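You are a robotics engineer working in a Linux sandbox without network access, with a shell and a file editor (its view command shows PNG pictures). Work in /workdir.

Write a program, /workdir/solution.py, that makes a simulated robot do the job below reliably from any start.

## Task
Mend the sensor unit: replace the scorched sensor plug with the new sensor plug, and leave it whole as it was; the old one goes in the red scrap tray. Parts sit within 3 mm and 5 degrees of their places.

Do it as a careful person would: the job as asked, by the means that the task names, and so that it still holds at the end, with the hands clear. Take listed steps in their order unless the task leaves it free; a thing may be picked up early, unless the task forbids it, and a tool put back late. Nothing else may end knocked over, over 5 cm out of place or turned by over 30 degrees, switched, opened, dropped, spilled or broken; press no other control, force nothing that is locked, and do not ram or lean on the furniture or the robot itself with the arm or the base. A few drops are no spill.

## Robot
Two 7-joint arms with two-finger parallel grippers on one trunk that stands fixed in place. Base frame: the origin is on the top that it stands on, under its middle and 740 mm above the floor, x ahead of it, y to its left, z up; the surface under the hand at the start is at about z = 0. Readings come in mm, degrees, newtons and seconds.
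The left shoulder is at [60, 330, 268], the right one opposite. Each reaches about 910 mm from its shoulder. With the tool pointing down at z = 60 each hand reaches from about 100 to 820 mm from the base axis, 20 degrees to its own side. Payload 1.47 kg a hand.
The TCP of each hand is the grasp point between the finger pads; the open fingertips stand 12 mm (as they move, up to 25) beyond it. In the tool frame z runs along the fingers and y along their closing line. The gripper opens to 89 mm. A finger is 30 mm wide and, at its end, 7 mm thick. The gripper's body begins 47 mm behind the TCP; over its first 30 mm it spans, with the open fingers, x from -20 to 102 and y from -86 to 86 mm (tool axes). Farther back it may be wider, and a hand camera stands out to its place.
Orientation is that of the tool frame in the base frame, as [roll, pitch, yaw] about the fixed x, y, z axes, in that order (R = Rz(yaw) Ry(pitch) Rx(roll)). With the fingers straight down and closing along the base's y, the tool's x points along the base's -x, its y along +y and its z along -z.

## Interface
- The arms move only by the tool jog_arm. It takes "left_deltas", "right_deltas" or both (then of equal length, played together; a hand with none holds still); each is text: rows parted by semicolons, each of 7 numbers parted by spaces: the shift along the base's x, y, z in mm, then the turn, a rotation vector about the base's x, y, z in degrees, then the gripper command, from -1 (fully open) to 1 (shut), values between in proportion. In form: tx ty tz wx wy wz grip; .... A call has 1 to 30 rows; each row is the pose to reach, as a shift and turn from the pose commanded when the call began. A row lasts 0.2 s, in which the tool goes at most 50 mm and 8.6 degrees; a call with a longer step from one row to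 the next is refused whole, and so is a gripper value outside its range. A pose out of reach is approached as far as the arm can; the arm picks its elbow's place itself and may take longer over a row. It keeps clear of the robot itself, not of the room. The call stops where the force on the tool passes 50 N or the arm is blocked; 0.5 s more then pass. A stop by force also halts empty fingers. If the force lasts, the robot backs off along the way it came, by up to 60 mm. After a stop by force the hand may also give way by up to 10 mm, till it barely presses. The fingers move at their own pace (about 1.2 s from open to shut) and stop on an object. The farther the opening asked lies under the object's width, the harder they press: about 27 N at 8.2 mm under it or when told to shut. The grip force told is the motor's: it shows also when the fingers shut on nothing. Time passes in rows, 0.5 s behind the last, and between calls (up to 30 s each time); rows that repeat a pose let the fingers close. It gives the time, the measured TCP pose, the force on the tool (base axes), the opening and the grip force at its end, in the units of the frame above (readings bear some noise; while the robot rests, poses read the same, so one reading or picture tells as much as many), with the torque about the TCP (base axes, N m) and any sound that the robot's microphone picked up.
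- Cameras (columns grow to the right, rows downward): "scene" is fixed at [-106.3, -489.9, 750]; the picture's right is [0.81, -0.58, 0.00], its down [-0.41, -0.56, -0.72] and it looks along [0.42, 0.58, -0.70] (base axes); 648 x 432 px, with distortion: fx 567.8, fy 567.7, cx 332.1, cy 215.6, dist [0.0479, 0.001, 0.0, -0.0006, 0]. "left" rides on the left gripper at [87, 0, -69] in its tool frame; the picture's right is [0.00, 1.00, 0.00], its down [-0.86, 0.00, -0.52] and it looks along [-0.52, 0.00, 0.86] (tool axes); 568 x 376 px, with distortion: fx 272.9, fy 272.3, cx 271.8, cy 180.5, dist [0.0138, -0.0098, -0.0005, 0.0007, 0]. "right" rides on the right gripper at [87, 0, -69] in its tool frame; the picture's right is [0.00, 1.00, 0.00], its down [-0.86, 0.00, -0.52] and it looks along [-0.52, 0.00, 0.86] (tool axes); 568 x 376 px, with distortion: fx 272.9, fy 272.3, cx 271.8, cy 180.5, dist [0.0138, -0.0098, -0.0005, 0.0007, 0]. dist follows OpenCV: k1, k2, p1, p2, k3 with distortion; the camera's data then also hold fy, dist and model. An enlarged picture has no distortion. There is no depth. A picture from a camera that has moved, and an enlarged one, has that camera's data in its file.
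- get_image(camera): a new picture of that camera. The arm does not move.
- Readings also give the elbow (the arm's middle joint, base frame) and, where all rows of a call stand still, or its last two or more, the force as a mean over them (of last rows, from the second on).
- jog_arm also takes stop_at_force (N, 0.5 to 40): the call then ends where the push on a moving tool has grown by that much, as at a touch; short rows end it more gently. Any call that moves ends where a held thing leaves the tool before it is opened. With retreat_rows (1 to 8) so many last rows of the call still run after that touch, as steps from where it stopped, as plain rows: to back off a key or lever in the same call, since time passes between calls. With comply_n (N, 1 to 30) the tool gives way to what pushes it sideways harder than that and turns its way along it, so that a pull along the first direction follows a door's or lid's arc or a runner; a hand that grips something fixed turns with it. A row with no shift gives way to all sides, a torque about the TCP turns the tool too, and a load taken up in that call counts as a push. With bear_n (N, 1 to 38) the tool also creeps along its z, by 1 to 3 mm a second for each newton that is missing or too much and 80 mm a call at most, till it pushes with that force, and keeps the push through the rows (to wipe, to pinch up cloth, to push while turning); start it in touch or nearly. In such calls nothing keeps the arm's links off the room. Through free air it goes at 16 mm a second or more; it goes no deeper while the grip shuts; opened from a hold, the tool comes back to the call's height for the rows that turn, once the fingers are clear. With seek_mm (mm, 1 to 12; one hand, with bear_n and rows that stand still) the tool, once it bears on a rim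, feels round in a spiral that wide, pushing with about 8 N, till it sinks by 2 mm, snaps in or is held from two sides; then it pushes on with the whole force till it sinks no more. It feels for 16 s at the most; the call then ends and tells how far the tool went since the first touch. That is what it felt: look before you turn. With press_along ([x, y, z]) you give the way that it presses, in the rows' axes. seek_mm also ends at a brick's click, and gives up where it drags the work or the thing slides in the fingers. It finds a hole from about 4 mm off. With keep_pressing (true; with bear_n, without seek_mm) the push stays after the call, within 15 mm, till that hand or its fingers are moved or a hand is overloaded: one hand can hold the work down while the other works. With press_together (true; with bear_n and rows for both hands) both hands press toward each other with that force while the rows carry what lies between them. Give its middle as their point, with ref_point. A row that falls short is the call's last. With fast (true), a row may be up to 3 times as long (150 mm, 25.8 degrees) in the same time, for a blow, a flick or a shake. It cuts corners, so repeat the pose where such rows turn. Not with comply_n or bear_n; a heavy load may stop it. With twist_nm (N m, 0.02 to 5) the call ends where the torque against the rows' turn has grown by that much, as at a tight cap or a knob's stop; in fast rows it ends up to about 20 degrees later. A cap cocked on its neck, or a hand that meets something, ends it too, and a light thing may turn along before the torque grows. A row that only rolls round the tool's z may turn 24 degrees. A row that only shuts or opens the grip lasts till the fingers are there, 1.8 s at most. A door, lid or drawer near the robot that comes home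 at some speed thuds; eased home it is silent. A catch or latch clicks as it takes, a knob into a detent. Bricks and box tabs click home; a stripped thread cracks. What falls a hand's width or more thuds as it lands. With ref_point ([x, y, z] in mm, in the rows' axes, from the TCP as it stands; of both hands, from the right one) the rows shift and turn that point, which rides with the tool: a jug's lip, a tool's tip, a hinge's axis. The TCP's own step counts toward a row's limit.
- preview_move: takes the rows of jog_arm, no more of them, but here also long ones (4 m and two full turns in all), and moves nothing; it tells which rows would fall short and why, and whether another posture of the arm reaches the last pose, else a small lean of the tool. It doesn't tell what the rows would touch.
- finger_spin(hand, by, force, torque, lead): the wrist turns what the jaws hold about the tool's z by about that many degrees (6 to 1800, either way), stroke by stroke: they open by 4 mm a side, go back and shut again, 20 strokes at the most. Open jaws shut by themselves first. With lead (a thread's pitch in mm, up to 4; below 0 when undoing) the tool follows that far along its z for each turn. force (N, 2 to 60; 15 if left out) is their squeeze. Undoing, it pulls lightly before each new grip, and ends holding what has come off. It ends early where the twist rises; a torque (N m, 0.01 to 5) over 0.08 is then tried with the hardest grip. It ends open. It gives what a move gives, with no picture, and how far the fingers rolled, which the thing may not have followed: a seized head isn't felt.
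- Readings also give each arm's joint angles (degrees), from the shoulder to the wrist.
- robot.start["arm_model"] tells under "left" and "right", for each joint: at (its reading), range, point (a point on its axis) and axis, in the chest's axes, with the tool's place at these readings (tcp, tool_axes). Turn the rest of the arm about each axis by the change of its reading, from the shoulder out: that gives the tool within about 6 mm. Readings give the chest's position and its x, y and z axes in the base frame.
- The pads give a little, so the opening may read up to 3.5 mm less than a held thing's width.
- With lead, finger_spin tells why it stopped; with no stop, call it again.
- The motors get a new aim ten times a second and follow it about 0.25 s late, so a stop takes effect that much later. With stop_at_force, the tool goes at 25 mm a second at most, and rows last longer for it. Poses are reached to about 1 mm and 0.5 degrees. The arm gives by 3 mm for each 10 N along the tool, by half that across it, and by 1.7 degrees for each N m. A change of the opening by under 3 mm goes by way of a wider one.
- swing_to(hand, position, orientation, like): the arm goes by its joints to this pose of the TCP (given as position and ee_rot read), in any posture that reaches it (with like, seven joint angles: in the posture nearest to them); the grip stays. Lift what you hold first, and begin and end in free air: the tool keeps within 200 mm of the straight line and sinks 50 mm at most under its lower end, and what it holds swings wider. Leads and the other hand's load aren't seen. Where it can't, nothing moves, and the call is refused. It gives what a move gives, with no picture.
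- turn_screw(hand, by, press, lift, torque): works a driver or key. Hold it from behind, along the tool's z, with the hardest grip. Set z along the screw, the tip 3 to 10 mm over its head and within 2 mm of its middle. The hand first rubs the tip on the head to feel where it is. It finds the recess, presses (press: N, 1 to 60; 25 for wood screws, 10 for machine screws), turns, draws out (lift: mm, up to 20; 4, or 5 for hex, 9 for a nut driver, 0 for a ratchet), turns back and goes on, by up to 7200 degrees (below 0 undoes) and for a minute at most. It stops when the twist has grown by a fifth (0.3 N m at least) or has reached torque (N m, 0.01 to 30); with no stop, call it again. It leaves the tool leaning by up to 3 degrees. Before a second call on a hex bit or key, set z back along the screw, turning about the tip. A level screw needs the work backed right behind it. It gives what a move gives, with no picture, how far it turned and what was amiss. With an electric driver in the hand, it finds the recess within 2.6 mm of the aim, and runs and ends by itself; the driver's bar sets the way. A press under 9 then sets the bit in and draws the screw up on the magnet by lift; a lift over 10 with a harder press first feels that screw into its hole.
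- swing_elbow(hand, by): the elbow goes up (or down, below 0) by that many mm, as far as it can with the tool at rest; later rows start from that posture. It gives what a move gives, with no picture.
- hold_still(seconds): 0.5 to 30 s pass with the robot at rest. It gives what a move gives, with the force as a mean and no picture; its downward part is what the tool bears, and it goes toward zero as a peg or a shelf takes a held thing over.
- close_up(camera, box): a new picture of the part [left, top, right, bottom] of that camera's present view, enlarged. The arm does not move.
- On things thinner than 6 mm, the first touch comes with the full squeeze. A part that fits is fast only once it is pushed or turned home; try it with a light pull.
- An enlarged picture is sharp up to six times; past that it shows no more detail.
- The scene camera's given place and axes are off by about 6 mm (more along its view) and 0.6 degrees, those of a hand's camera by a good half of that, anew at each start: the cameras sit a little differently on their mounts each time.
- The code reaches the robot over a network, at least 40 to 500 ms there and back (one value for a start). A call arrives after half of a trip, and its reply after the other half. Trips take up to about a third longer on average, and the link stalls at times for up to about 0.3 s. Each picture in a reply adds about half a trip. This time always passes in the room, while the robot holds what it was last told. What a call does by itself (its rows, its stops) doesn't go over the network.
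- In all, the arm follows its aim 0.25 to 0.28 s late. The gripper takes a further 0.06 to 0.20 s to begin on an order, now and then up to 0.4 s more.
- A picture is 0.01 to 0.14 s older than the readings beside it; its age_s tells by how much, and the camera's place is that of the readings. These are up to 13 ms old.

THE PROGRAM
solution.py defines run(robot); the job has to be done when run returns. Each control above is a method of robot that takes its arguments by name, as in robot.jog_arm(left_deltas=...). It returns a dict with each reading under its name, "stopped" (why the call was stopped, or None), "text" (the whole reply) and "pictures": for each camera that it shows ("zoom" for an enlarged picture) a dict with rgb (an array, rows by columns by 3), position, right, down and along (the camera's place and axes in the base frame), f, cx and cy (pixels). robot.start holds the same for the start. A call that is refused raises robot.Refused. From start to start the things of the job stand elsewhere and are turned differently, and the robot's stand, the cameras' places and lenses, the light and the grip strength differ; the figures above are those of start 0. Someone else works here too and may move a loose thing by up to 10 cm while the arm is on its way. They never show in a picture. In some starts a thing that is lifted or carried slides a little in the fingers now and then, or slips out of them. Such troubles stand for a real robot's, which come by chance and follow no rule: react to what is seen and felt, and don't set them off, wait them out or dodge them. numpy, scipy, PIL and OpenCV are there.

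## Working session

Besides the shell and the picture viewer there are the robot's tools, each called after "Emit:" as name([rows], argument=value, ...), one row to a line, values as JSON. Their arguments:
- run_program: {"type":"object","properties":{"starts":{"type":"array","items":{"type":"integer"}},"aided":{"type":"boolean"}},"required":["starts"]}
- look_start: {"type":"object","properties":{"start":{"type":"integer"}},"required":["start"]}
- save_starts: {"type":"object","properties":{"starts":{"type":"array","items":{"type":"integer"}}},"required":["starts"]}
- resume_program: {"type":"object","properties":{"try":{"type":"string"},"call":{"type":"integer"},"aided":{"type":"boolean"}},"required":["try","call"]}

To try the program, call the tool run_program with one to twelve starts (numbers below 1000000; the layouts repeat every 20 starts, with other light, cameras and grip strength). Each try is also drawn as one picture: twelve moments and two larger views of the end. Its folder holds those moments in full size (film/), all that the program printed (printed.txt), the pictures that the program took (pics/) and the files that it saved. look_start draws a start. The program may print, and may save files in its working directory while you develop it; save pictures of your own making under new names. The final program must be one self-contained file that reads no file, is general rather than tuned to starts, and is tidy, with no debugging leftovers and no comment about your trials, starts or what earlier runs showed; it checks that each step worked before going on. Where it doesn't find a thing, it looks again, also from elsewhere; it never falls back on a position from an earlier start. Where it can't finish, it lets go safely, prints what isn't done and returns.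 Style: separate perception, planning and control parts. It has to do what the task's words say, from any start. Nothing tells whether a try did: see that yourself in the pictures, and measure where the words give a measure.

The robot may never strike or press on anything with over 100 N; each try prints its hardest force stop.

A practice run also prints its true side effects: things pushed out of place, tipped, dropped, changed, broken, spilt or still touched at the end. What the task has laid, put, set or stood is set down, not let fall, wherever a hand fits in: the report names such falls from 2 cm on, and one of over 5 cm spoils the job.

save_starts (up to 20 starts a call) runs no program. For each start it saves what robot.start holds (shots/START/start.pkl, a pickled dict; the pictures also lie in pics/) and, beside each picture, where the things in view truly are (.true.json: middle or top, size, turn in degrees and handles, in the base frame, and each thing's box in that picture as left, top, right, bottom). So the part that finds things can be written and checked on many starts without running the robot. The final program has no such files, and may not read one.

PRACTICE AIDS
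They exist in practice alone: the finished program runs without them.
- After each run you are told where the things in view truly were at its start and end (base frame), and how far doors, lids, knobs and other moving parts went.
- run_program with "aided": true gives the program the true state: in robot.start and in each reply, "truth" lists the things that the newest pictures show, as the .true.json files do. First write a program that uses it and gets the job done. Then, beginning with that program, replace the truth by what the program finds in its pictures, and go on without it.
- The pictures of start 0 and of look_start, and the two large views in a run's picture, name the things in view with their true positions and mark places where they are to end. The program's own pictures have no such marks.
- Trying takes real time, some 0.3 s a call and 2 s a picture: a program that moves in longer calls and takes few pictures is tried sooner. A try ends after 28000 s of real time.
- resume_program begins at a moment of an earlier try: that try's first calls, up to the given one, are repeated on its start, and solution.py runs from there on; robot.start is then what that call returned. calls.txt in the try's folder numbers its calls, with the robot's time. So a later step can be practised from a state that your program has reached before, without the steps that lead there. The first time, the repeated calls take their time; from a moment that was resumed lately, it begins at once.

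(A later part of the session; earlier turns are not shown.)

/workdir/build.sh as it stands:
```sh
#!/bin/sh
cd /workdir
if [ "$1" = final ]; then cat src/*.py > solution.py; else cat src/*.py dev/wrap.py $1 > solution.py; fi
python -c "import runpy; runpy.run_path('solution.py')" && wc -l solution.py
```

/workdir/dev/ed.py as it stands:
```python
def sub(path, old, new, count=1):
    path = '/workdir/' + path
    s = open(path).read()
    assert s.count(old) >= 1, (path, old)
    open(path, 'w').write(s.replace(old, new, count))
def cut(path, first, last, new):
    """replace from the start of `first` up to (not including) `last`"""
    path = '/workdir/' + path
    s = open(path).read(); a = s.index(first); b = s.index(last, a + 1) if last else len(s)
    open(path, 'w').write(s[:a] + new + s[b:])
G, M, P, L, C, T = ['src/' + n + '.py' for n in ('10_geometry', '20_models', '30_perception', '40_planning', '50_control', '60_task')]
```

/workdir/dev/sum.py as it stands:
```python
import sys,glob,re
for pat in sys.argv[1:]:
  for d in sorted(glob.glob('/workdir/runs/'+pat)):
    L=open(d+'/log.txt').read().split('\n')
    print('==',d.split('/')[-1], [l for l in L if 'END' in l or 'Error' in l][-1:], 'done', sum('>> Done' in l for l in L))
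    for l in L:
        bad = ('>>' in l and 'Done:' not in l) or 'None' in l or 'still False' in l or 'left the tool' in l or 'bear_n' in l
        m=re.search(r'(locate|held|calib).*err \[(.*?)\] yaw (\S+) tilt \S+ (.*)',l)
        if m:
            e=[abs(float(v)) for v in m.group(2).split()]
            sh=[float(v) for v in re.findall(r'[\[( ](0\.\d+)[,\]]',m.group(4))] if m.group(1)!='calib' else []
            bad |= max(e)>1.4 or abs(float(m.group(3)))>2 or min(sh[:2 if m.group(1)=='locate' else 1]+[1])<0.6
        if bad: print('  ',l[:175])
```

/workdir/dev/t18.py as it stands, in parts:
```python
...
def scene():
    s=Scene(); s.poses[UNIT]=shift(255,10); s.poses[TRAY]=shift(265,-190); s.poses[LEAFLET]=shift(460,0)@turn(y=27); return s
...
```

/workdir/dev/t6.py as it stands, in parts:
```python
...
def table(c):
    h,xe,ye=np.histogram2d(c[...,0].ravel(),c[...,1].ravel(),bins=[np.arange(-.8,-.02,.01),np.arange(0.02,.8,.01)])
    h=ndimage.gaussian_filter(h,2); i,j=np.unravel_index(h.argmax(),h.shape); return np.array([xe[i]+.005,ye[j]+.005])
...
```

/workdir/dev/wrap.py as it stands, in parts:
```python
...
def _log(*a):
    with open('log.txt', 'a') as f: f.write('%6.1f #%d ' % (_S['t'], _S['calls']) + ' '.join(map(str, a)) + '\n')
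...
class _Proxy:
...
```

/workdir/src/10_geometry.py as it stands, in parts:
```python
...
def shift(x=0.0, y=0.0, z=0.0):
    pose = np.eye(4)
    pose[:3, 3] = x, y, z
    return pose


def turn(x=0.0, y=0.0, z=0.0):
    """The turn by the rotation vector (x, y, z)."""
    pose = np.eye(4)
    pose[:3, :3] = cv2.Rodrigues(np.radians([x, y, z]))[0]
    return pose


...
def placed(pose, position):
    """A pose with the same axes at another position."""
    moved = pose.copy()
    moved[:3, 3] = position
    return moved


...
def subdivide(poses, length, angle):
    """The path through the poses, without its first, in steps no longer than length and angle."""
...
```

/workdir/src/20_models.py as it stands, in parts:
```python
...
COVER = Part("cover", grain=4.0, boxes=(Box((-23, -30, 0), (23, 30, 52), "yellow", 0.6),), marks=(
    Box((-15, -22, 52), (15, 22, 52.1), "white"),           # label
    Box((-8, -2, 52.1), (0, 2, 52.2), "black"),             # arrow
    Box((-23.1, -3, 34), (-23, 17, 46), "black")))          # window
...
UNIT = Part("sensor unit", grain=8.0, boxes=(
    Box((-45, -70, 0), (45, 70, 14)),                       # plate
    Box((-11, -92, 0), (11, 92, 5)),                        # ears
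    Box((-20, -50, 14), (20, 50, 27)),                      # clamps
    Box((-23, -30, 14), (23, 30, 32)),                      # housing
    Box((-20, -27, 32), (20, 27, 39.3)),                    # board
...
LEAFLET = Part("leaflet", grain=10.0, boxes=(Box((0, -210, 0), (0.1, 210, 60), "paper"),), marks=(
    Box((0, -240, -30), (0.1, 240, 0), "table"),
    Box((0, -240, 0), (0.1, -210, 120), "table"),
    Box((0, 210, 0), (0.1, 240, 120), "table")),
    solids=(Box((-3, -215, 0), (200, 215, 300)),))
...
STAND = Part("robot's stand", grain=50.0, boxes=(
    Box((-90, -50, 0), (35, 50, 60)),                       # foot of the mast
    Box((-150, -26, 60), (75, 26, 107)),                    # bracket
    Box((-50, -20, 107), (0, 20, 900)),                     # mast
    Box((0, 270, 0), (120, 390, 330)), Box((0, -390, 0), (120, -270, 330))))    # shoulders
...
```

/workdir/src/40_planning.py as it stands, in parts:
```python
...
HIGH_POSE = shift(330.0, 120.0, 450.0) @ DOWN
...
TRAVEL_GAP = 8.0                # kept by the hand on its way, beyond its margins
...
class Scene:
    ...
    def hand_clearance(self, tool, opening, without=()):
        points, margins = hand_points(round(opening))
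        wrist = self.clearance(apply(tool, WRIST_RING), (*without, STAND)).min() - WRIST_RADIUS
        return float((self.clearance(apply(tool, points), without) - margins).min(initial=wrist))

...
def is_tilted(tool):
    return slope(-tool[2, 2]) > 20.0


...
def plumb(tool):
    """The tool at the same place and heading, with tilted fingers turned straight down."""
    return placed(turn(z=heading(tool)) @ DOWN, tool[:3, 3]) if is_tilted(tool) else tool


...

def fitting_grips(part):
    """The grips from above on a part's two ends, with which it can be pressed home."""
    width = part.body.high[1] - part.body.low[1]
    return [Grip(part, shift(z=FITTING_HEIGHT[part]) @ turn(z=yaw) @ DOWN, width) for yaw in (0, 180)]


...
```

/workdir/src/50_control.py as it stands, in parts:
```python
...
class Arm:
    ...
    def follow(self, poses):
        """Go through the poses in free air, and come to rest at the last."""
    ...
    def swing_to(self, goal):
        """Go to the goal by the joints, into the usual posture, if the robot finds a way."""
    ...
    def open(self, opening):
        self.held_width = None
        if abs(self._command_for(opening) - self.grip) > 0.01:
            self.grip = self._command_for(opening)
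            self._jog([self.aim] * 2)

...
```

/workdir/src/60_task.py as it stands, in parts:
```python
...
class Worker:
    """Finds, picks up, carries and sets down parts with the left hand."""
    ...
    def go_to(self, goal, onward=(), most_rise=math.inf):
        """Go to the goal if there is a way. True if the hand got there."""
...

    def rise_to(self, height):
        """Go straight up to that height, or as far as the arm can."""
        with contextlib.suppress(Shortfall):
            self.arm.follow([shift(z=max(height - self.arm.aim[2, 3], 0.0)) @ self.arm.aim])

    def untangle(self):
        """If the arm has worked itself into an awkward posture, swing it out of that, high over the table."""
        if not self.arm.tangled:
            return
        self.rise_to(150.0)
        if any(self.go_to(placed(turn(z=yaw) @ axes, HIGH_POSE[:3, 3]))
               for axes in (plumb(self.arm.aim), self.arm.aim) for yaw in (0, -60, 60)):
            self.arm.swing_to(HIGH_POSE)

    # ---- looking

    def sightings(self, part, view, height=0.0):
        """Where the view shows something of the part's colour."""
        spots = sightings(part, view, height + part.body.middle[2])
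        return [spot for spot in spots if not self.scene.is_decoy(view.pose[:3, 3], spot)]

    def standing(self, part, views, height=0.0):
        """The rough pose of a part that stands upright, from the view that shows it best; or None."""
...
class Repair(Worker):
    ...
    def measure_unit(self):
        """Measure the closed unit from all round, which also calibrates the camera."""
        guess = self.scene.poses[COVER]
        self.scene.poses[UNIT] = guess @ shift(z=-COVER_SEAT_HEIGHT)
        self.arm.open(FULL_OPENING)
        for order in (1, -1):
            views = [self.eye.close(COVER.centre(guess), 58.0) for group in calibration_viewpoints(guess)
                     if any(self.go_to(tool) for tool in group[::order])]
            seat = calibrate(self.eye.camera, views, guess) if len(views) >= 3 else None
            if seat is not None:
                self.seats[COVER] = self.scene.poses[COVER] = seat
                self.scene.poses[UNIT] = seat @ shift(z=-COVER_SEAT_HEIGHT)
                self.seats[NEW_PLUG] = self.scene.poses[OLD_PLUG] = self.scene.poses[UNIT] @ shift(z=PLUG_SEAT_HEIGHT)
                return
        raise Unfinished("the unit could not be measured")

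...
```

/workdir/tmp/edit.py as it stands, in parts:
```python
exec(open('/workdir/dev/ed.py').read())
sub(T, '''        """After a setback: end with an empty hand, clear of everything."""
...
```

Emit:
resume_program(try="030_start52", call=230, aided=true)

```text
start 52: the program ran to its end; ended at 365 s after 17 calls; force stops 0; side effects: none; picture: runs/036_start52/film.png
truly, at the start (base frame, mm): new sensor plug middle [178.0, 5.0, 19.0], turned 79.0 degrees; unit cover middle [305.0, 10.0, 58.0], turned -90.0 degrees; red scrap tray top [315.0, -190.0, 3.0], turned -90.0 degrees; sensor unit leaflet middle [519.0, 90.0, 133.0], turned -83.0 degrees; red scrap tray middle [315.0, -190.0, 15.0], turned -90.0 degrees; sensor board middle [367.0, -373.0, 17.0], turned -91.0 degrees; sensor board middle [283.0, -373.0, 17.0], turned -88.0 degrees; board rest middle [325.0, -410.0, 6.0], turned -90.0 degrees; sensor board middle [367.0, -447.0, 17.0], turned -87.0 degrees; sensor board middle [283.0, -447.0, 17.0], turned -93.0 degrees
truly, at the end (base frame, mm): new sensor plug middle [238.0, -40.0, 11.0], turned 70.0 degrees; unit cover middle [261.0, 180.0, 26.0], turned -75.0 degrees; scorched sensor plug middle [312.0, -185.0, 23.0], turned 162.0 degrees; red scrap tray top [315.0, -190.0, 3.0], turned -90.0 degrees; red scrap tray middle [315.0, -190.0, 15.0], turned -90.0 degrees; sensor unit leaflet middle [519.0, 90.0, 133.0], turned -83.0 degrees; board carrier middle [300.0, -670.0, 31.0], turned -90.0 degrees; sensor board middle [283.0, -447.0, 17.0], turned -93.0 degrees; sensor board middle [283.0, -373.0, 17.0], turned -88.0 degrees; clamp bar middle [420.0, -670.0, 17.0], turned -90.0 degrees; sensor board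 middle [367.0, -447.0, 17.0], turned -87.0 degrees; bar rest middle [420.0, -670.0, 6.0], turned -90.0 degrees; board rest middle [325.0, -410.0, 6.0], turned -90.0 degrees; sensor board middle [367.0, -373.0, 17.0], turned -91.0 degrees
```

```bash
cd /workdir && cat runs/036_start52/log.txt
```

```text
   0.0 #0 up 0 plumb every row is in reach
   0.0 #0 up 0 plumb rising left hand would fall short: row 2 (row 2: the arm can't take that pose from this posture; short by 25.0 mm and 26.0 degrees; another posture of the arm reaches the last pose)
   0.0 #0 up 0 out every row is in reach
   0.0 #0 up 30 plumb left hand would fall short: row 2 (row 2: the arm can't take that pose from this posture; short by 0.0 mm and 26.0 degrees; another posture of the arm reaches the last pose)
   0.0 #0 up 30 plumb rising left hand would fall short: row 2 (row 2: the arm can't take that pose from this posture; short by 29.0 mm and 30.0 degrees; another posture of the arm reaches the last pose)
   0.0 #0 up 30 out every row is in reach
   0.0 #0 up 60 plumb left hand would fall short: row 2 (row 2: the arm can't take that pose from this posture; short by 0.0 mm and 29.0 degrees; another posture of the arm reaches the last pose)
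   0.0 #0 up 60 plumb rising left hand would fall short: row 2 (row 2: joint 1 at its end (1 is at the shoulder); short by 13.0 mm and 14.0 degrees; another posture of the arm reaches the last pose)
   0.0 #0 up 60 out every row is in reach
   0.0 #0 up 90 plumb left hand would fall short: row 2 (row 2: the arm would meet the robot's body; short by 1.0 mm and 53.0 degrees; another posture of the arm reaches the last pose)
   0.0 #0 up 90 plumb rising every row is in reach
   0.0 #0 up 90 out every row is in reach
   0.0 #0 plumb at 150 left hand would fall short: row 1 (row 1: the arm can't take that pose from this posture; short by 56.0 mm and 30.0 degrees; another posture of the arm reaches the last pose)
   0.0 #0 [98.4, 34.5, -10.9, 174.6, 23.3, -85.4, 18.8]
   0.0 #0 [17.5, -24.0, 51.3, 144.8, 23.7, 52.8, -7.6]
```

```bash
cd /workdir && cat > tmp/p.py <<'EOF'
exec(open('/workdir/dev/ed.py').read())
cut(T, '    def untangle(self):', '    # ---- looking', '''    def untangle(self):
        """If the arm has worked itself into an awkward posture, unfold it and swing it round, high over the table."""
        start = self.arm.aim
        if self.arm.tangled and is_tilted(start):
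            self.go_to_any(plumb(shift(z=rise) @ start @ shift(z=60.0)) for rise in (90.0, 130.0, 170.0, 210.0))
        if self.arm.tangled and self.go_to_any(placed(turn(z=yaw) @ self.arm.aim, HIGH_POSE[:3, 3])
                                               for yaw in (0, -60, 60)):
            self.arm.swing_to(HIGH_POSE)

''')
sub(T, '''    def rise_to(self, height):''', '''    def go_to_any(self, goals):
        """Go to the first of the goals that there is a way to. True if there was one."""
        return any(self.go_to(goal) for goal in goals)

    def rise_to(self, height):''')
sub(T, '''                     if any(self.go_to(tool) for tool in group[::order])]''', '''                     if self.go_to_any(group[::order])]''')
EOF
python tmp/p.py; cat > dev/e13.py <<'EOF'

def run(robot):
    p = _Proxy(robot); p.start = {**robot.start, "pictures": robot.get_image(camera="left")["pictures"]}; w = Worker(p)
    arm = w.arm
    arm._usual_joints = [40.1, -12.3, -13.4, 117.8, -2.9, 74.2, -152.1]
    w.scene.poses[UNIT] = shift(305, 10, 0); w.scene.poses[COVER] = shift(260, 180, 0); w.scene.poses[LEAFLET] = shift(422, 78, 0) @ turn(z=7)
    _log(arm.joints)
    w.untangle()
    _log(arm.joints, np.round(arm.pose, 2))
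EOF
./build.sh dev/e13.py
```

```text
1830 solution.py
```

Emit:
resume_program(try="030_start52", call=230, aided=true)

```text
start 52: the program ran to its end; ended at 361 s after 15 calls; force stops 0; side effects: none; picture: runs/037_start52/film.png
truly, at the start (base frame, mm): new sensor plug middle [178.0, 5.0, 19.0], turned 79.0 degrees; unit cover middle [305.0, 10.0, 58.0], turned -90.0 degrees; red scrap tray top [315.0, -190.0, 3.0], turned -90.0 degrees; sensor unit leaflet middle [519.0, 90.0, 133.0], turned -83.0 degrees; red scrap tray middle [315.0, -190.0, 15.0], turned -90.0 degrees; sensor board middle [367.0, -373.0, 17.0], turned -91.0 degrees; sensor board middle [283.0, -373.0, 17.0], turned -88.0 degrees; board rest middle [325.0, -410.0, 6.0], turned -90.0 degrees; sensor board middle [367.0, -447.0, 17.0], turned -87.0 degrees; sensor board middle [283.0, -447.0, 17.0], turned -93.0 degrees
truly, at the end (base frame, mm): new sensor plug middle [238.0, -40.0, 11.0], turned 70.0 degrees; unit cover middle [261.0, 180.0, 26.0], turned -75.0 degrees; scorched sensor plug middle [312.0, -185.0, 23.0], turned 162.0 degrees; red scrap tray top [315.0, -190.0, 3.0], turned -90.0 degrees; red scrap tray middle [315.0, -190.0, 15.0], turned -90.0 degrees; sensor unit leaflet middle [519.0, 90.0, 133.0], turned -83.0 degrees; board carrier middle [300.0, -670.0, 31.0], turned -90.0 degrees; sensor board middle [283.0, -373.0, 17.0], turned -88.0 degrees; sensor board middle [283.0, -447.0, 17.0], turned -93.0 degrees; clamp bar middle [420.0, -670.0, 17.0], turned -90.0 degrees; sensor board middle [367.0, -373.0, 17.0], turned -91.0 degrees; sensor board middle [367.0, -447.0, 17.0], turned -87.0 degrees; bar rest middle [420.0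, -670.0, 6.0], turned -90.0 degrees; board rest middle [325.0, -410.0, 6.0], turned -90.0 degrees
```

```bash
cd /workdir && cat runs/037_start52/log.txt
```

```text
   0.0 #0 [97.1, 54.3, -9.8, 166.0, 24.0, -94.6, 25.7]
   0.0 #1    preview: left hand would fall short: row 1, 2, 3 (row 1: the arm would meet the robot's body; short by 151.0 mm and 0.0
   0.0 #2    preview: left hand would fall short: row 1, 2, 3, 4 (row 1: the arm would meet the robot's body; short by 151.0 mm and 
   0.0 #3    preview: left hand would fall short: row 1, 2, 3 (row 1: the arm would meet the robot's body; short by 131.0 mm and 0.0
   0.0 #4    preview: left hand would fall short: row 1, 2, 3, 4 (row 1: the arm would meet the robot's body; short by 131.0 mm and 
   0.0 #5    preview: left hand would fall short: row 1, 2, 3 (row 1: the arm would meet the robot's body; short by 131.0 mm and 0.0
   0.0 #6    preview: left hand would fall short: row 1, 2, 3, 4 (row 1: the arm would meet the robot's body; short by 131.0 mm and 
   0.0 #7    preview: left hand would fall short: row 1, 2, 3 (row 1: the arm would meet the robot's body; short by 127.0 mm and 0.0
   0.0 #8    preview: left hand would fall short: row 1, 2, 3, 4 (row 1: the arm would meet the robot's body; short by 127.0 mm and 
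   0.0 #9    preview: left hand would fall short: row 1, 2 (row 1: the arm would meet the robot's body; short by 307.0 mm and 0.0 de
   0.0 #10    preview: left hand would fall short: row 1, 2, 3 (row 1: the arm would meet the robot's body; short by 307.0 mm and 0.0
   0.0 #11    preview: left hand would fall short: row 1, 2, 3, 4, 5 (row 1: the arm would meet the robot's body; short by 307.0 mm a
   0.0 #12    preview: left hand would fall short: row 1, 2, 3, 4, 5, 6, 7 (row 1: the arm would meet the robot's body; short by 307.
   0.0 #13    preview: left hand would fall short: row 1, 2, 3, 4 (row 1: the arm would meet the robot's body; short by 307.0 mm and 
   0.0 #14    preview: left hand would fall short: row 1, 2, 3, 4, 5 (row 1: the arm would meet the robot's body; short by 307.0 mm a
   0.0 #14 [97.1, 54.3, -9.8, 166.0, 24.0, -94.6, 25.7] [[  0.24  -0.86   0.45 182.8 ]
 [ -0.4   -0.51  -0.76  -9.9 ]
 [  0.89   0.    -0.46  34.  ]
 [  0.     0.     0.     1.  ]]
```

```bash
cd /workdir && cat > tmp/p.py <<'EOF'
exec(open('/workdir/dev/ed.py').read())
cut(T, '    def untangle(self):', '    # ---- looking', '''    def untangle(self):
        """If the arm has worked itself into an awkward posture, unfold it and swing it round, high over the table."""
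        if self.arm.tangled and is_tilted(self.arm.aim):
            route = next(filter(self.arm.reaches, unfoldings(self.scene, self.arm.aim, self.arm.opening)), None)
            if route is not None:
                self.arm.follow(route)
        if self.arm.tangled and self.go_to_any(placed(turn(z=yaw) @ self.arm.aim, HIGH_POSE[:3, 3])
                                               for yaw in (0, -60, 60)):
            self.arm.swing_to(HIGH_POSE)

''')
sub(L, '''def fitting_grips(part):''', '''def unfoldings(scene, start, opening):
    """Ways for a tilted hand to go up, forward and plumb. The robot sees to it that they miss its own stand."""
    for rise, forward in itertools.product((90.0, 60.0, 130.0, 170.0), (60.0, 0.0)):
        ahead = shift(z=rise) @ start @ shift(z=forward)
        route = [shift(z=rise) @ start, ahead, plumb(ahead)]
        if all(scene.hand_clearance(tool, opening, (STAND,)) >= TRAVEL_GAP for tool in subdivide(route, 15.0, 10.0)):
            yield route


def fitting_grips(part):''')
EOF
python tmp/p.py; ./build.sh dev/e13.py
```

```text
1840 solution.py
```

Emit:
resume_program(try="030_start52", call=230, aided=true)

```text
start 52: the program ran to its end; ended at 373 s after 9 calls; force stops 0; side effects: none; picture: runs/038_start52/film.png
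truly, at the start (base frame, mm): new sensor plug middle [178.0, 5.0, 19.0], turned 79.0 degrees; unit cover middle [305.0, 10.0, 58.0], turned -90.0 degrees; red scrap tray top [315.0, -190.0, 3.0], turned -90.0 degrees; sensor unit leaflet middle [519.0, 90.0, 133.0], turned -83.0 degrees; red scrap tray middle [315.0, -190.0, 15.0], turned -90.0 degrees; sensor board middle [367.0, -373.0, 17.0], turned -91.0 degrees; sensor board middle [283.0, -373.0, 17.0], turned -88.0 degrees; board rest middle [325.0, -410.0, 6.0], turned -90.0 degrees; sensor board middle [367.0, -447.0, 17.0], turned -87.0 degrees; sensor board middle [283.0, -447.0, 17.0], turned -93.0 degrees
truly, at the end (base frame, mm): new sensor plug middle [238.0, -40.0, 11.0], turned 70.0 degrees; unit cover middle [261.0, 180.0, 26.0], turned -75.0 degrees; scorched sensor plug middle [312.0, -185.0, 23.0], turned 162.0 degrees; red scrap tray top [315.0, -190.0, 3.0], turned -90.0 degrees; board carrier middle [300.0, -670.0, 31.0], turned -90.0 degrees; sensor board middle [283.0, -447.0, 17.0], turned -93.0 degrees; clamp bar middle [420.0, -670.0, 17.0], turned -90.0 degrees; sensor unit leaflet middle [519.0, 90.0, 133.0], turned -83.0 degrees; sensor board middle [367.0, -447.0, 17.0], turned -87.0 degrees; bar rest middle [420.0, -670.0, 6.0], turned -90.0 degrees; board rest middle [325.0, -410.0, 6.0], turned -90.0 degrees; sensor board middle [283.0, -373.0, 17.0], turned -88.0 degrees; sensor board middle [367.0, -373.0, 17.0], turned -91.0 degrees
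```

```bash
cd /workdir && cat runs/038_start52/log.txt
```

```text
   0.0 #0 [97.1, 54.3, -9.8, 166.0, 24.0, -94.6, 25.7]
 372.1 #7    SWING None [148.3, 35.4, -138.1, 99.7, 23.9, 106.7, -47.6] -> [51.8, -21.7, -9.9, 101.1, -3.7, 100.4, -137.9] [31.3, 383.9, 560.4] [330.0, 119.9, 450.0] None
 373.2 #8 SHORT None [-0.   0.3  0.1] [  -0.     0.  -120.6] False
 373.2 #8 [51.9, -21.8, -10.0, 101.2, -3.7, 100.3, -137.9] [[ -1.   -0.   -0.  330.1]
 [ -0.    1.    0.  119.9]
 [  0.    0.   -1.  449.9]
 [  0.    0.    0.    1. ]]
```

```bash
cd /workdir && ./build.sh final && python dev/unused.py; ./build.sh dev/e12.py
```

```text
1748 solution.py
def run
[]
1855 solution.py
```

Emit:
run_program(starts=[52,40,43,53,21,22], aided=true)

```text
start 52: the program ran to its end; ended at 484 s after 339 calls; force stops 0; side effects: none; picture: runs/039_start52/film.png
truly, at the start (base frame, mm): new sensor plug middle [178.0, 5.0, 19.0], turned 79.0 degrees; unit cover middle [305.0, 10.0, 58.0], turned -90.0 degrees; red scrap tray top [315.0, -190.0, 3.0], turned -90.0 degrees; sensor unit leaflet middle [519.0, 90.0, 133.0], turned -83.0 degrees; red scrap tray middle [315.0, -190.0, 15.0], turned -90.0 degrees; sensor board middle [367.0, -373.0, 17.0], turned -91.0 degrees; sensor board middle [283.0, -373.0, 17.0], turned -88.0 degrees; board rest middle [325.0, -410.0, 6.0], turned -90.0 degrees; sensor board middle [367.0, -447.0, 17.0], turned -87.0 degrees; sensor board middle [283.0, -447.0, 17.0], turned -93.0 degrees
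truly, at the end (base frame, mm): new sensor plug middle [304.0, 10.0, 59.0], turned -90.0 degrees; unit cover middle [305.0, 10.0, 58.0], turned -90.0 degrees; scorched sensor plug middle [313.0, -191.0, 23.0], turned -4.0 degrees; red scrap tray top [315.0, -190.0, 3.0], turned -90.0 degrees; sensor unit leaflet middle [519.0, 90.0, 133.0], turned -83.0 degrees; red scrap tray middle [315.0, -190.0, 15.0], turned -90.0 degrees; board carrier middle [300.0, -670.0, 31.0], turned -90.0 degrees; sensor board middle [283.0, -447.0, 17.0], turned -93.0 degrees; clamp bar middle [420.0, -670.0, 17.0], turned -90.0 degrees; sensor board middle [367.0, -447.0, 17.0], turned -87.0 degrees; bar rest middle [420.0, -670.0, 6.0], turned -90.0 degrees; board rest middle [325.0, -410.0, 6.0], turned -90.0 degrees; sensor board middle [283.0, -373.0, 17.0], turned -88.0 degrees; sensor board middle [367.0, -373.0, 17.0], turned -91.0 degrees

start 40: the program ran to its end; ended at 688 s after 390 calls; force stops 0; side effects: none; picture: runs/039_start40/film.png
truly, at the start (base frame, mm): new sensor plug middle [350.0, 173.0, 19.0], turned -55.0 degrees; unit cover middle [205.0, -40.0, 58.0], turned -90.0 degrees; sensor unit leaflet middle [450.0, -81.0, 133.0], turned -96.0 degrees; red scrap tray middle [215.0, -240.0, 15.0], turned -90.0 degrees; board rest middle [225.0, -460.0, 6.0], turned -90.0 degrees
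truly, at the end (base frame, mm): unit cover middle [205.0, -40.0, 58.0], turned -90.0 degrees; scorched sensor plug middle [223.0, -249.0, 11.0], turned -148.0 degrees; red scrap tray top [215.0, -240.0, 3.0], turned -90.0 degrees; sensor unit leaflet middle [450.0, -81.0, 133.0], turned -96.0 degrees; red scrap tray middle [215.0, -240.0, 15.0], turned -90.0 degrees; sensor board middle [267.0, -497.0, 17.0], turned -87.0 degrees; sensor board middle [183.0, -497.0, 17.0], turned -93.0 degrees; board carrier middle [200.0, -720.0, 31.0], turned -90.0 degrees; clamp bar middle [320.0, -720.0, 17.0], turned -90.0 degrees; bar rest middle [320.0, -720.0, 6.0], turned -90.0 degrees; board rest middle [225.0, -460.0, 6.0], turned -90.0 degrees; carrier leaflet middle [504.0, -720.0, 133.0], turned -90.0 degrees; sensor board middle [267.0, -423.0, 17.0], turned -91.0 degrees; sensor board middle [183.0, -423.0, 17.0], turned -88.0 degrees

start 43: the program ran to its end; ended at 600 s after 373 calls; force stops 0; side effects: none; picture: runs/039_start43/film.png
truly, at the start (base frame, mm): new sensor plug middle [214.0, 171.0, 19.0], turned -73.0 degrees; unit cover middle [205.0, -40.0, 58.0], turned -90.0 degrees; red scrap tray top [215.0, -240.0, 3.0], turned -90.0 degrees; sensor unit leaflet middle [436.0, -56.0, 133.0], turned -91.0 degrees; red scrap tray middle [215.0, -240.0, 15.0], turned -90.0 degrees; sensor board middle [267.0, -423.0, 17.0], turned -91.0 degrees
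truly, at the end (base frame, mm): new sensor plug middle [253.0, 138.0, 5.0], turned 83.0 degrees; scorched sensor plug middle [204.0, -274.0, 16.0], turned 69.0 degrees; red scrap tray top [215.0, -240.0, 3.0], turned -90.0 degrees; sensor unit leaflet middle [436.0, -56.0, 133.0], turned -91.0 degrees; red scrap tray middle [215.0, -240.0, 15.0], turned -90.0 degrees; sensor board middle [267.0, -497.0, 17.0], turned -87.0 degrees; sensor board middle [183.0, -497.0, 17.0], turned -93.0 degrees; board carrier middle [200.0, -720.0, 31.0], turned -90.0 degrees; clamp bar middle [320.0, -720.0, 17.0], turned -90.0 degrees; bar rest middle [320.0, -720.0, 6.0], turned -90.0 degrees; board rest middle [225.0, -460.0, 6.0], turned -90.0 degrees; carrier leaflet middle [504.0, -720.0, 133.0], turned -90.0 degrees; sensor board middle [267.0, -423.0, 17.0], turned -91.0 degrees; sensor board middle [183.0, -423.0, 17.0], turned -88.0 degrees

start 53: the program ran to its end; ended at 693 s after 378 calls; force stops 0; side effects: none; picture: runs/039_start53/film.png
truly, at the start (base frame, mm): new sensor plug middle [104.0, 83.0, 19.0], turned 147.0 degrees; unit cover middle [205.0, 10.0, 58.0], turned -90.0 degrees; red scrap tray top [215.0, -190.0, 3.0], turned -90.0 degrees; sensor unit leaflet middle [440.0, 88.0, 133.0], turned -90.0 degrees; red scrap tray middle [215.0, -190.0, 15.0], turned -90.0 degrees; sensor board middle [267.0, -373.0, 17.0], turned -91.0 degrees; sensor board middle [267.0, -447.0, 17.0], turned -87.0 degrees; sensor board middle [183.0, -373.0, 17.0], turned -88.0 degrees; board rest middle [225.0, -410.0, 6.0], turned -90.0 degrees; sensor board middle [183.0, -447.0, 17.0], turned -93.0 degrees
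truly, at the end (base frame, mm): new sensor plug middle [204.0, 10.0, 59.0], turned -90.0 degrees; unit cover middle [205.0, 10.0, 58.0], turned -90.0 degrees; scorched sensor plug middle [213.0, -189.0, 23.0], turned -98.0 degrees; red scrap tray top [215.0, -190.0, 3.0], turned -90.0 degrees; sensor unit leaflet middle [440.0, 88.0, 133.0], turned -90.0 degrees; red scrap tray middle [215.0, -190.0, 15.0], turned -90.0 degrees; board carrier middle [200.0, -670.0, 31.0], turned -90.0 degrees; clamp bar middle [320.0, -670.0, 17.0], turned -90.0 degrees; bar rest middle [320.0, -670.0, 6.0], turned -90.0 degrees; carrier leaflet middle [504.0, -670.0, 133.0], turned -90.0 degrees; sensor board middle [267.0, -447.0, 17.0], turned -87.0 degrees; sensor board middle [183.0, -447.0, 17.0], turned -93.0 degrees; board rest middle [225.0, -410.0, 6.0], turned -90.0 degrees; sensor board middle [267.0, -373.0, 17.0], turned -91.0 degrees; sensor board middle [183.0, -373.0, 17.0], turned -88.0 degrees

start 21: the program ran to its end; ended at 588 s after 373 calls; force stops 0; side effects: none; picture: runs/039_start21/film.png
truly, at the start (base frame, mm): new sensor plug middle [240.0, -95.0, 19.0], turned -105.0 degrees; unit cover middle [305.0, 10.0, 58.0], turned -90.0 degrees; red scrap tray top [315.0, -190.0, 3.0], turned -90.0 degrees; sensor unit leaflet middle [535.0, -90.0, 133.0], turned -91.0 degrees; red scrap tray middle [315.0, -190.0, 15.0], turned -90.0 degrees; sensor board middle [367.0, -373.0, 17.0], turned -91.0 degrees; sensor board middle [283.0, -373.0, 17.0], turned -88.0 degrees; board rest middle [325.0, -410.0, 6.0], turned -90.0 degrees; sensor board middle [367.0, -447.0, 17.0], turned -87.0 degrees; sensor board middle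 [283.0, -447.0, 17.0], turned -93.0 degrees
truly, at the end (base frame, mm): new sensor plug middle [304.0, 10.0, 59.0], turned -90.0 degrees; unit cover middle [305.0, 10.0, 58.0], turned -90.0 degrees; scorched sensor plug middle [311.0, -186.0, 23.0], turned -101.0 degrees; red scrap tray top [315.0, -190.0, 3.0], turned -90.0 degrees; sensor unit leaflet middle [535.0, -90.0, 133.0], turned -91.0 degrees; red scrap tray middle [315.0, -190.0, 15.0], turned -90.0 degrees; board carrier middle [300.0, -670.0, 31.0], turned -90.0 degrees; sensor board middle [283.0, -447.0, 17.0], turned -93.0 degrees; clamp bar middle [420.0, -670.0, 17.0], turned -90.0 degrees; sensor board middle [367.0, -447.0, 17.0], turned -87.0 degrees; bar rest middle [420.0, -670.0, 6.0], turned -90.0 degrees; board rest middle [325.0, -410.0, 6.0], turned -90.0 degrees; sensor board middle [283.0, -373.0, 17.0], turned -88.0 degrees; sensor board middle [367.0, -373.0, 17.0], turned -91.0 degrees

start 22: the program ran to its end; ended at 611 s after 350 calls; force stops 0; side effects: none; picture: runs/039_start22/film.png
truly, at the start (base frame, mm): new sensor plug middle [326.0, 189.0, 19.0], turned 38.0 degrees; unit cover middle [255.0, 10.0, 58.0], turned -90.0 degrees; red scrap tray top [265.0, -190.0, 3.0], turned -90.0 degrees; red scrap tray middle [265.0, -190.0, 15.0], turned -90.0 degrees; sensor unit leaflet middle [516.0, 16.0, 133.0], turned -88.0 degrees; sensor board middle [317.0, -373.0, 17.0], turned -91.0 degrees; sensor board middle [233.0, -373.0, 17.0], turned -88.0 degrees; board rest middle [275.0, -410.0, 6.0], turned -90.0 degrees; sensor board middle [317.0, -447.0, 17.0], turned -87.0 degrees; sensor board middle [233.0, -447.0, 17.0], turned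 -93.0 degrees
truly, at the end (base frame, mm): new sensor plug middle [254.0, 10.0, 59.0], turned -89.0 degrees; unit cover middle [255.0, 10.0, 58.0], turned -90.0 degrees; scorched sensor plug middle [268.0, -181.0, 23.0], turned -98.0 degrees; red scrap tray top [265.0, -190.0, 3.0], turned -90.0 degrees; sensor unit leaflet middle [516.0, 16.0, 133.0], turned -88.0 degrees; red scrap tray middle [265.0, -190.0, 15.0], turned -90.0 degrees; board carrier middle [250.0, -670.0, 31.0], turned -90.0 degrees; clamp bar middle [370.0, -670.0, 17.0], turned -90.0 degrees; sensor board middle [233.0, -447.0, 17.0], turned -93.0 degrees; sensor board middle [317.0, -447.0, 17.0], turned -87.0 degrees; bar rest middle [370.0, -670.0, 6.0], turned -90.0 degrees; board rest middle [275.0, -410.0, 6.0], turned -90.0 degrees; carrier leaflet middle [554.0, -670.0, 133.0], turned -90.0 degrees; sensor board middle [233.0, -373.0, 17.0], turned -88.0 degrees; sensor board middle [317.0, -373.0, 17.0], turned -91.0 degrees
```

```bash
cd /workdir && cat dev/sum2.sh; cut -c1-200 runs/039_start43/log.txt | awk '/preview:/{n++; if(n%8==1) print; next} {print}'
```

```text
python dev/sum.py "$1" | grep -v "Trying again: dropped\|SHORT None\|SWING None\|standing scrap\|Trying again: the part slipped\|still False" | sed -E 's/ END real.*\]//; s/ +/ /g; s/opening 0.[0-9]//' | cut -c1-140
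  25.4 #20 leaflet [335. -52.  -1.] 3.0s 1
  25.4 #20 standing cover [201.1 -42.3  58. ] hd -0.5 lean 0.0 | err [-3.9 -2.3 -0. ] yaw -1 tilt 0 [0.97, 0.84, 0.87] False
  25.4 #20 standing scrap tr [ 212.2 -239.8   15. ] hd -0.1 lean 0.0 | err [-2.8  0.2  0. ] yaw -0 tilt 0 [0.08, 0.96, 0.9] False
  25.4 #20 standing new sens [210.4 170.2  19. ] hd 18.5 lean 0.0 | err [-3.6 -0.8  0. ] yaw 2 tilt 0 [-0.14, 0.07, 0.92] False
  56.8 #37 calib [204.9 -40.   58. ] hd 0.1 lean 0.0 | err [-0.1 -0.  -0. ] yaw 0 tilt 0 [1.5 0.9 0.2] 4 3.7s 2
  67.0 #46 locate cover [205.  -40.1  58.3] hd 0.4 lean 0.0 | err [-0.  -0.1  0.3] yaw 0 tilt 0 [0.99, 0.97] m1.71  3
  74.5 #51 still True 0.99 4
  80.0 #53 shut 60 59.8 [205.5 -40.   79.7] hd 0 tilt 0
  81.9 #54    jog_arm {'stop_at_force': 25.0} [205.6, -40.7, 91.3] w 59.8 F [-0.4, 0.4, -0.6] ['heard: pop']
  94.6 #59    jog_arm {'stop_at_force': 3.5} [341.5, 260.2, 47.6] w 59.8 F [0.0, -1.4, 0.1] ['stopped in row 15 (left hand): the force on the tool changed by as much as was asked; the ']
 108.2 #70 locate cover [341.6 259.9  25.9] hd 54.5 lean 0.0 | err [ 0.6 -0.1 -0.1] yaw 1 tilt 0 [0.95, 0.95] m1.78  5
 108.2 #70 >> Done: take the cover off.
 119.9 #78 locate scorched [203.5 -39.9  59.2] hd 0.1 lean 0.0 | err [-0.5  0.1  0.2] yaw 0 tilt 0 [0.95, 0.95] m1.59  6
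 128.0 #83 still True 0.94 7
 134.1 #85 shut 24 23.9 [204.4 -39.9  72.7] hd 0 tilt 0
 136.0 #86    jog_arm {'stop_at_force': 25.0} [204.4, -40.1, 83.5] w 23.9 F [-0.7, 0.3, -0.4] ['heard: pop']
 147.0 #91 DROP None 23.9 [ 212. -217.  101.] rel unit [   7. -177.] opening 0.0
 147.0 #91 >> Trying again: dropped.
 165.5 #107    preview: left hand would fall short: row 2 (row 2: the arm is stretched; short by 15.0 mm and 6.0 degrees; another post
 173.5 #111 locate scorched [ 203.6 -273.5   16.1] hd 29.8 lean 90.0 | err [-0.4  0.5  0.1] yaw -129 tilt 90 [0.58, 0.7] m1.22 None 8
 198.2 #124 locate scorched [ 203.5 -273.5   16.3] hd -150.3 lean 90.0 | err [-0.5  0.5  0.3] yaw 51 tilt 90 [0.61, 0.71] m1.27 None 9
 221.9 #134 locate scorched [ 203.5 -273.6   15.9] hd 57.3 lean 90.0 | err [-0.5  0.4 -0.1] yaw -102 tilt 90 [0.64, 0.67] m1.38  10
 221.9 #135 standing scrap tr [ 216.4 -243.2   15. ] hd 0.3 lean 0.0 | err [ 1.4 -3.2  0. ] yaw 0 tilt 0 [0.86] 11
 221.9 #135 >> Done: put the scorched plug in the scrap tray.
 240.5 #143 locate new sens [213.2 170.8  19.5] hd 16.4 lean 0.0 | err [-0.8 -0.2  0.5] yaw -1 tilt 0 [0.96, 0.91] m1.71  12
 250.8 #148 still True 0.98 13
 256.7 #150 shut 24 24.1 [214.6 170.9  32. ] hd 16 tilt 0
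 270.8 #157 DROP None 24.1 [206.   7.  94.] rel unit [ 2. 47.] opening 0.0
 270.8 #157 >> Trying again: dropped.
 288.9 #176 locate new sens [185.7  69.2   5.9] hd -83.4 lean 102.7 | err [-0.3  0.2  0.9] yaw -0 tilt 102 [0.91, 0.93] m1.72  14
 299.7 #181 still True 0.87 15
 303.8 #183 shut 24.2 24.0 [183.   73.7  31.8] hd -83 tilt 19
 315.3 #187    jog_arm {} [220.4, 122.8, 56.3] w 0.0 F [-0.1, -0.5, -0.4] ['stopped in row 9 (left hand): the held thing left the tool; the commanded pose is now the ']
 315.3 #187 >> Trying again: the part slipped in the fingers.
 326.6 #198 locate new sens [207. 115.   5.] hd 63.7 lean 100.0 | err [-0. -0. -0.] yaw -0 tilt 100 [0.91, 0.92] m1.62  16
 337.7 #203 still True 0.95 17
 341.9 #205 shut 24.2 24.1 [204.4 113.1  30.7] hd 64 tilt 15
 357.7 #212 DROP None 24.1 [238. 149.  57.] rel unit [ 33. 189.] opening 0.0
 357.7 #212 >> Trying again: dropped.
 369.1 #223 locate new sens [242.2 148.7   4.9] hd -167.6 lean 100.0 | err [ 0.2 -0.3 -0.1] yaw 0 tilt 100 [0.69, 0.95] m1.58  18
 379.4 #228 still True 0.79 19
 383.8 #230 shut 24.2 23.9 [232.  146.5  28.7] hd -168 tilt 5
 393.9 #236    jog_arm {'stop_at_force': 3.5} [238.0, 139.5, 28.9] w 23.9 F [0.2, -0.3, -0.3] ['stopped in row 16 (left hand): the force on the tool changed by as much as was asked; the ']
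 404.5 #247 locate new sens [253.9 141.7   5. ] hd -173.8 lean 100.0 | err [-0.1  0.7 -0. ] yaw 0 tilt 100 [0.89, 0.54] m1.45  20
 415.9 #253 still True 0.85 21
 420.4 #255 shut 24.2 23.9 [244.8 139.2  28.2] hd -174 tilt 5
 430.5 #261    jog_arm {'stop_at_force': 3.5} [239.4, 140.2, 28.9] w 23.9 F [0.4, 0.2, -0.1] ['stopped in row 15 (left hand): the force on the tool changed by as much as was asked; the ']
 441.1 #272 locate new sens [254.1 140.1   5.2] hd -177.9 lean 100.0 | err [0.1 0.1 0.2] yaw 0 tilt 100 [0.75, 0.77] m1.49  22
 451.0 #277 still True 0.86 23
 455.5 #279 shut 24.2 24.6 [244.6 138.   28.8] hd -178 tilt 5
 465.5 #285    jog_arm {'stop_at_force': 3.5} [238.2, 139.3, 29.8] w 24.6 F [0.3, -0.5, 1.8] ['stopped in row 15 (left hand): the force on the tool changed by as much as was asked; the ']
 476.1 #296 locate new sens [252.4 138.1   3.9] hd 177.4 lean 100.0 | err [ 0.4  0.1 -1.1] yaw 0 tilt 100 [0.67, 0.95] m1.58  24
 490.4 #301 still True 0.93 25
 495.0 #303 shut 24.2 23.8 [239.3 137.9  28.4] hd -2 tilt 5
 505.2 #309    jog_arm {'stop_at_force': 3.5} [234.3, 139.5, 28.3] w 23.8 F [-0.6, -0.1, 1.1] ['stopped in row 16 (left hand): the force on the tool changed by as much as was asked; the ']
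 516.0 #320 locate new sens [252.1 141.9   5.3] hd -170.2 lean 100.0 | err [ 0.1 -0.1  0.3] yaw 1 tilt 100 [0.88, 0.94] m1.74  26
 529.6 #325 still True 0.72 27
 534.2 #327 shut 24.2 24.0 [242.2 139.9  29.7] hd -170 tilt 5
 544.6 #333    jog_arm {'stop_at_force': 3.5} [237.6, 139.8, 30.3] w 24.0 F [-1.4, 0.2, 1.6] ['stopped in row 15 (left hand): the force on the tool changed by as much as was asked; the ']
 556.4 #345 locate new sens [253.6 140.    5.2] hd 179.9 lean 100.0 | err [ 0.6 -0.   0.2] yaw 1 tilt 100 [0.65, 0.94] m1.53  28
 566.6 #350 still True 0.87 29
 571.1 #352 shut 24.2 24.0 [242.5 139.5  29.1] hd -180 tilt 5
 581.4 #358    jog_arm {'stop_at_force': 3.5} [236.3, 140.4, 29.5] w 24.0 F [-0.8, 0.4, 0.7] ['stopped in row 15 (left hand): the force on the tool changed by as much as was asked; the ']
 593.2 #370 locate new sens [252.8 137.8   4.7] hd 173.3 lean 100.0 | err [-0.2 -0.2 -0.3] yaw 0 tilt 100 [0.72, 0.94] m1.52  30
 593.2 #370 >> Stopped: the new sensor plug did not get to its place. Not done: fit the new plug; put the cover back.
 600.2 #373 END real 712s previews 68 j3 -47.6 25.4 j7 -172.4 67.8
```

```bash
cd /workdir && for s in 52 40 53 21 22; do echo == $s; grep -E ">>|END|SWING|SHORT|HIGH|ROUGH" runs/039_start$s/log.txt | cut -c1-170; done
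```

```text
== 52
  96.6 #68 >> Done: take the cover off.
 129.6 #89 >> Trying again: dropped.
 173.7 #127 >> Trying again: dropped.
 226.5 #169 >> Done: put the scorched plug in the scrap tray.
 269.7 #192 >> Trying again: dropped.
 311.6 #223 >> Trying again: dropped.
 428.0 #302 >> Done: fit the new plug.
 478.0 #337 >> Done: put the cover back.
 484.3 #339 END real 610s previews 59 j3 -19.6 17.5 j7 -161.7 161.4
== 40
 112.0 #68 >> Done: take the cover off.
 149.8 #90 >> Trying again: dropped.
 223.1 #134 >> Trying again: the part slipped in the fingers.
 283.1 #171 >> Trying again: the part slipped in the fingers.
 351.7 #212 >> Trying again: dropped.
 417.1 #250 >> Done: put the scorched plug in the scrap tray.
 477.0 #273 >> Trying again: dropped.
 611.8 #344    SWING None [133.2, -51.5, -44.1, 96.8, -38.3, 119.3, -99.2] -> [52.0, -21.8, -10.1, 101.2, -3.8, 100.2, -138.2] [30.6, 384.5, 560.2] [329.9, 120.4, 449.8] 
 613.1 #345 SHORT None [-0.1  0.5 -0.1] [-0.5 -0.1  0. ] False
 622.8 #353 >> Done: fit the new plug.
 681.3 #388 >> Done: put the cover back.
 688.2 #390 END real 795s previews 71 j3 -112.8 21.9 j7 -160.2 127.7
== 53
 111.5 #69 >> Done: take the cover off.
 151.3 #90 >> Trying again: dropped.
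 235.5 #141 >> Done: put the scorched plug in the scrap tray.
 279.0 #159 >> Trying again: the part slipped in the fingers.
 317.9 #181 >> Trying again: the part slipped in the fingers.
 380.4 #214 >> Trying again: dropped.
 508.5 #274 >> Trying again: dropped.
 613.0 #332    SWING None [-24.1, -31.7, 39.0, 99.7, 19.7, 105.2, 15.8] -> [61.2, -22.4, -16.4, 100.9, -6.3, 100.7, -135.5] [42.8, 394.5, 554.9] [330.0, 119.6, 450.0] Non
 614.3 #333 SHORT None [-0.  -0.4  0.2] [  0.2  -0.3 179.8] False
 625.0 #341 >> Done: fit the new plug.
 686.4 #376 >> Done: put the cover back.
 693.1 #378 END real 819s previews 69 j3 -34.3 84.3 j7 -171.9 113.6
== 21
 100.8 #70 >> Done: take the cover off.
 148.7 #104 >> Done: put the scorched plug in the scrap tray.
 182.0 #125 >> Trying again: dropped.
 224.4 #156 >> Trying again: dropped.
 355.9 #239 >> Trying again: dropped.
 526.0 #336 >> Done: fit the new plug.
 582.1 #371 >> Done: put the cover back.
 588.0 #373 END real 694s previews 66 j3 -16.6 76.1 j7 -167.0 114.2
== 22
 107.1 #68 >> Done: take the cover off.
 163.1 #104 >> Done: put the scorched plug in the scrap tray.
 205.7 #126 >> Trying again: dropped.
 261.6 #151 shut ROUGH None 39.0 [318.8  36.7  31.7] hd 180 tilt 0
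 272.5 #157 >> Trying again: dropped.
 386.3 #208 >> Trying again: dropped.
 479.1 #268 >> Trying again: dropped.
 546.6 #313 >> Done: fit the new plug.
 604.1 #348 >> Done: put the cover back.
 610.8 #350 END real 688s previews 61 j3 -119.6 8.5 j7 -168.2 110.3
```

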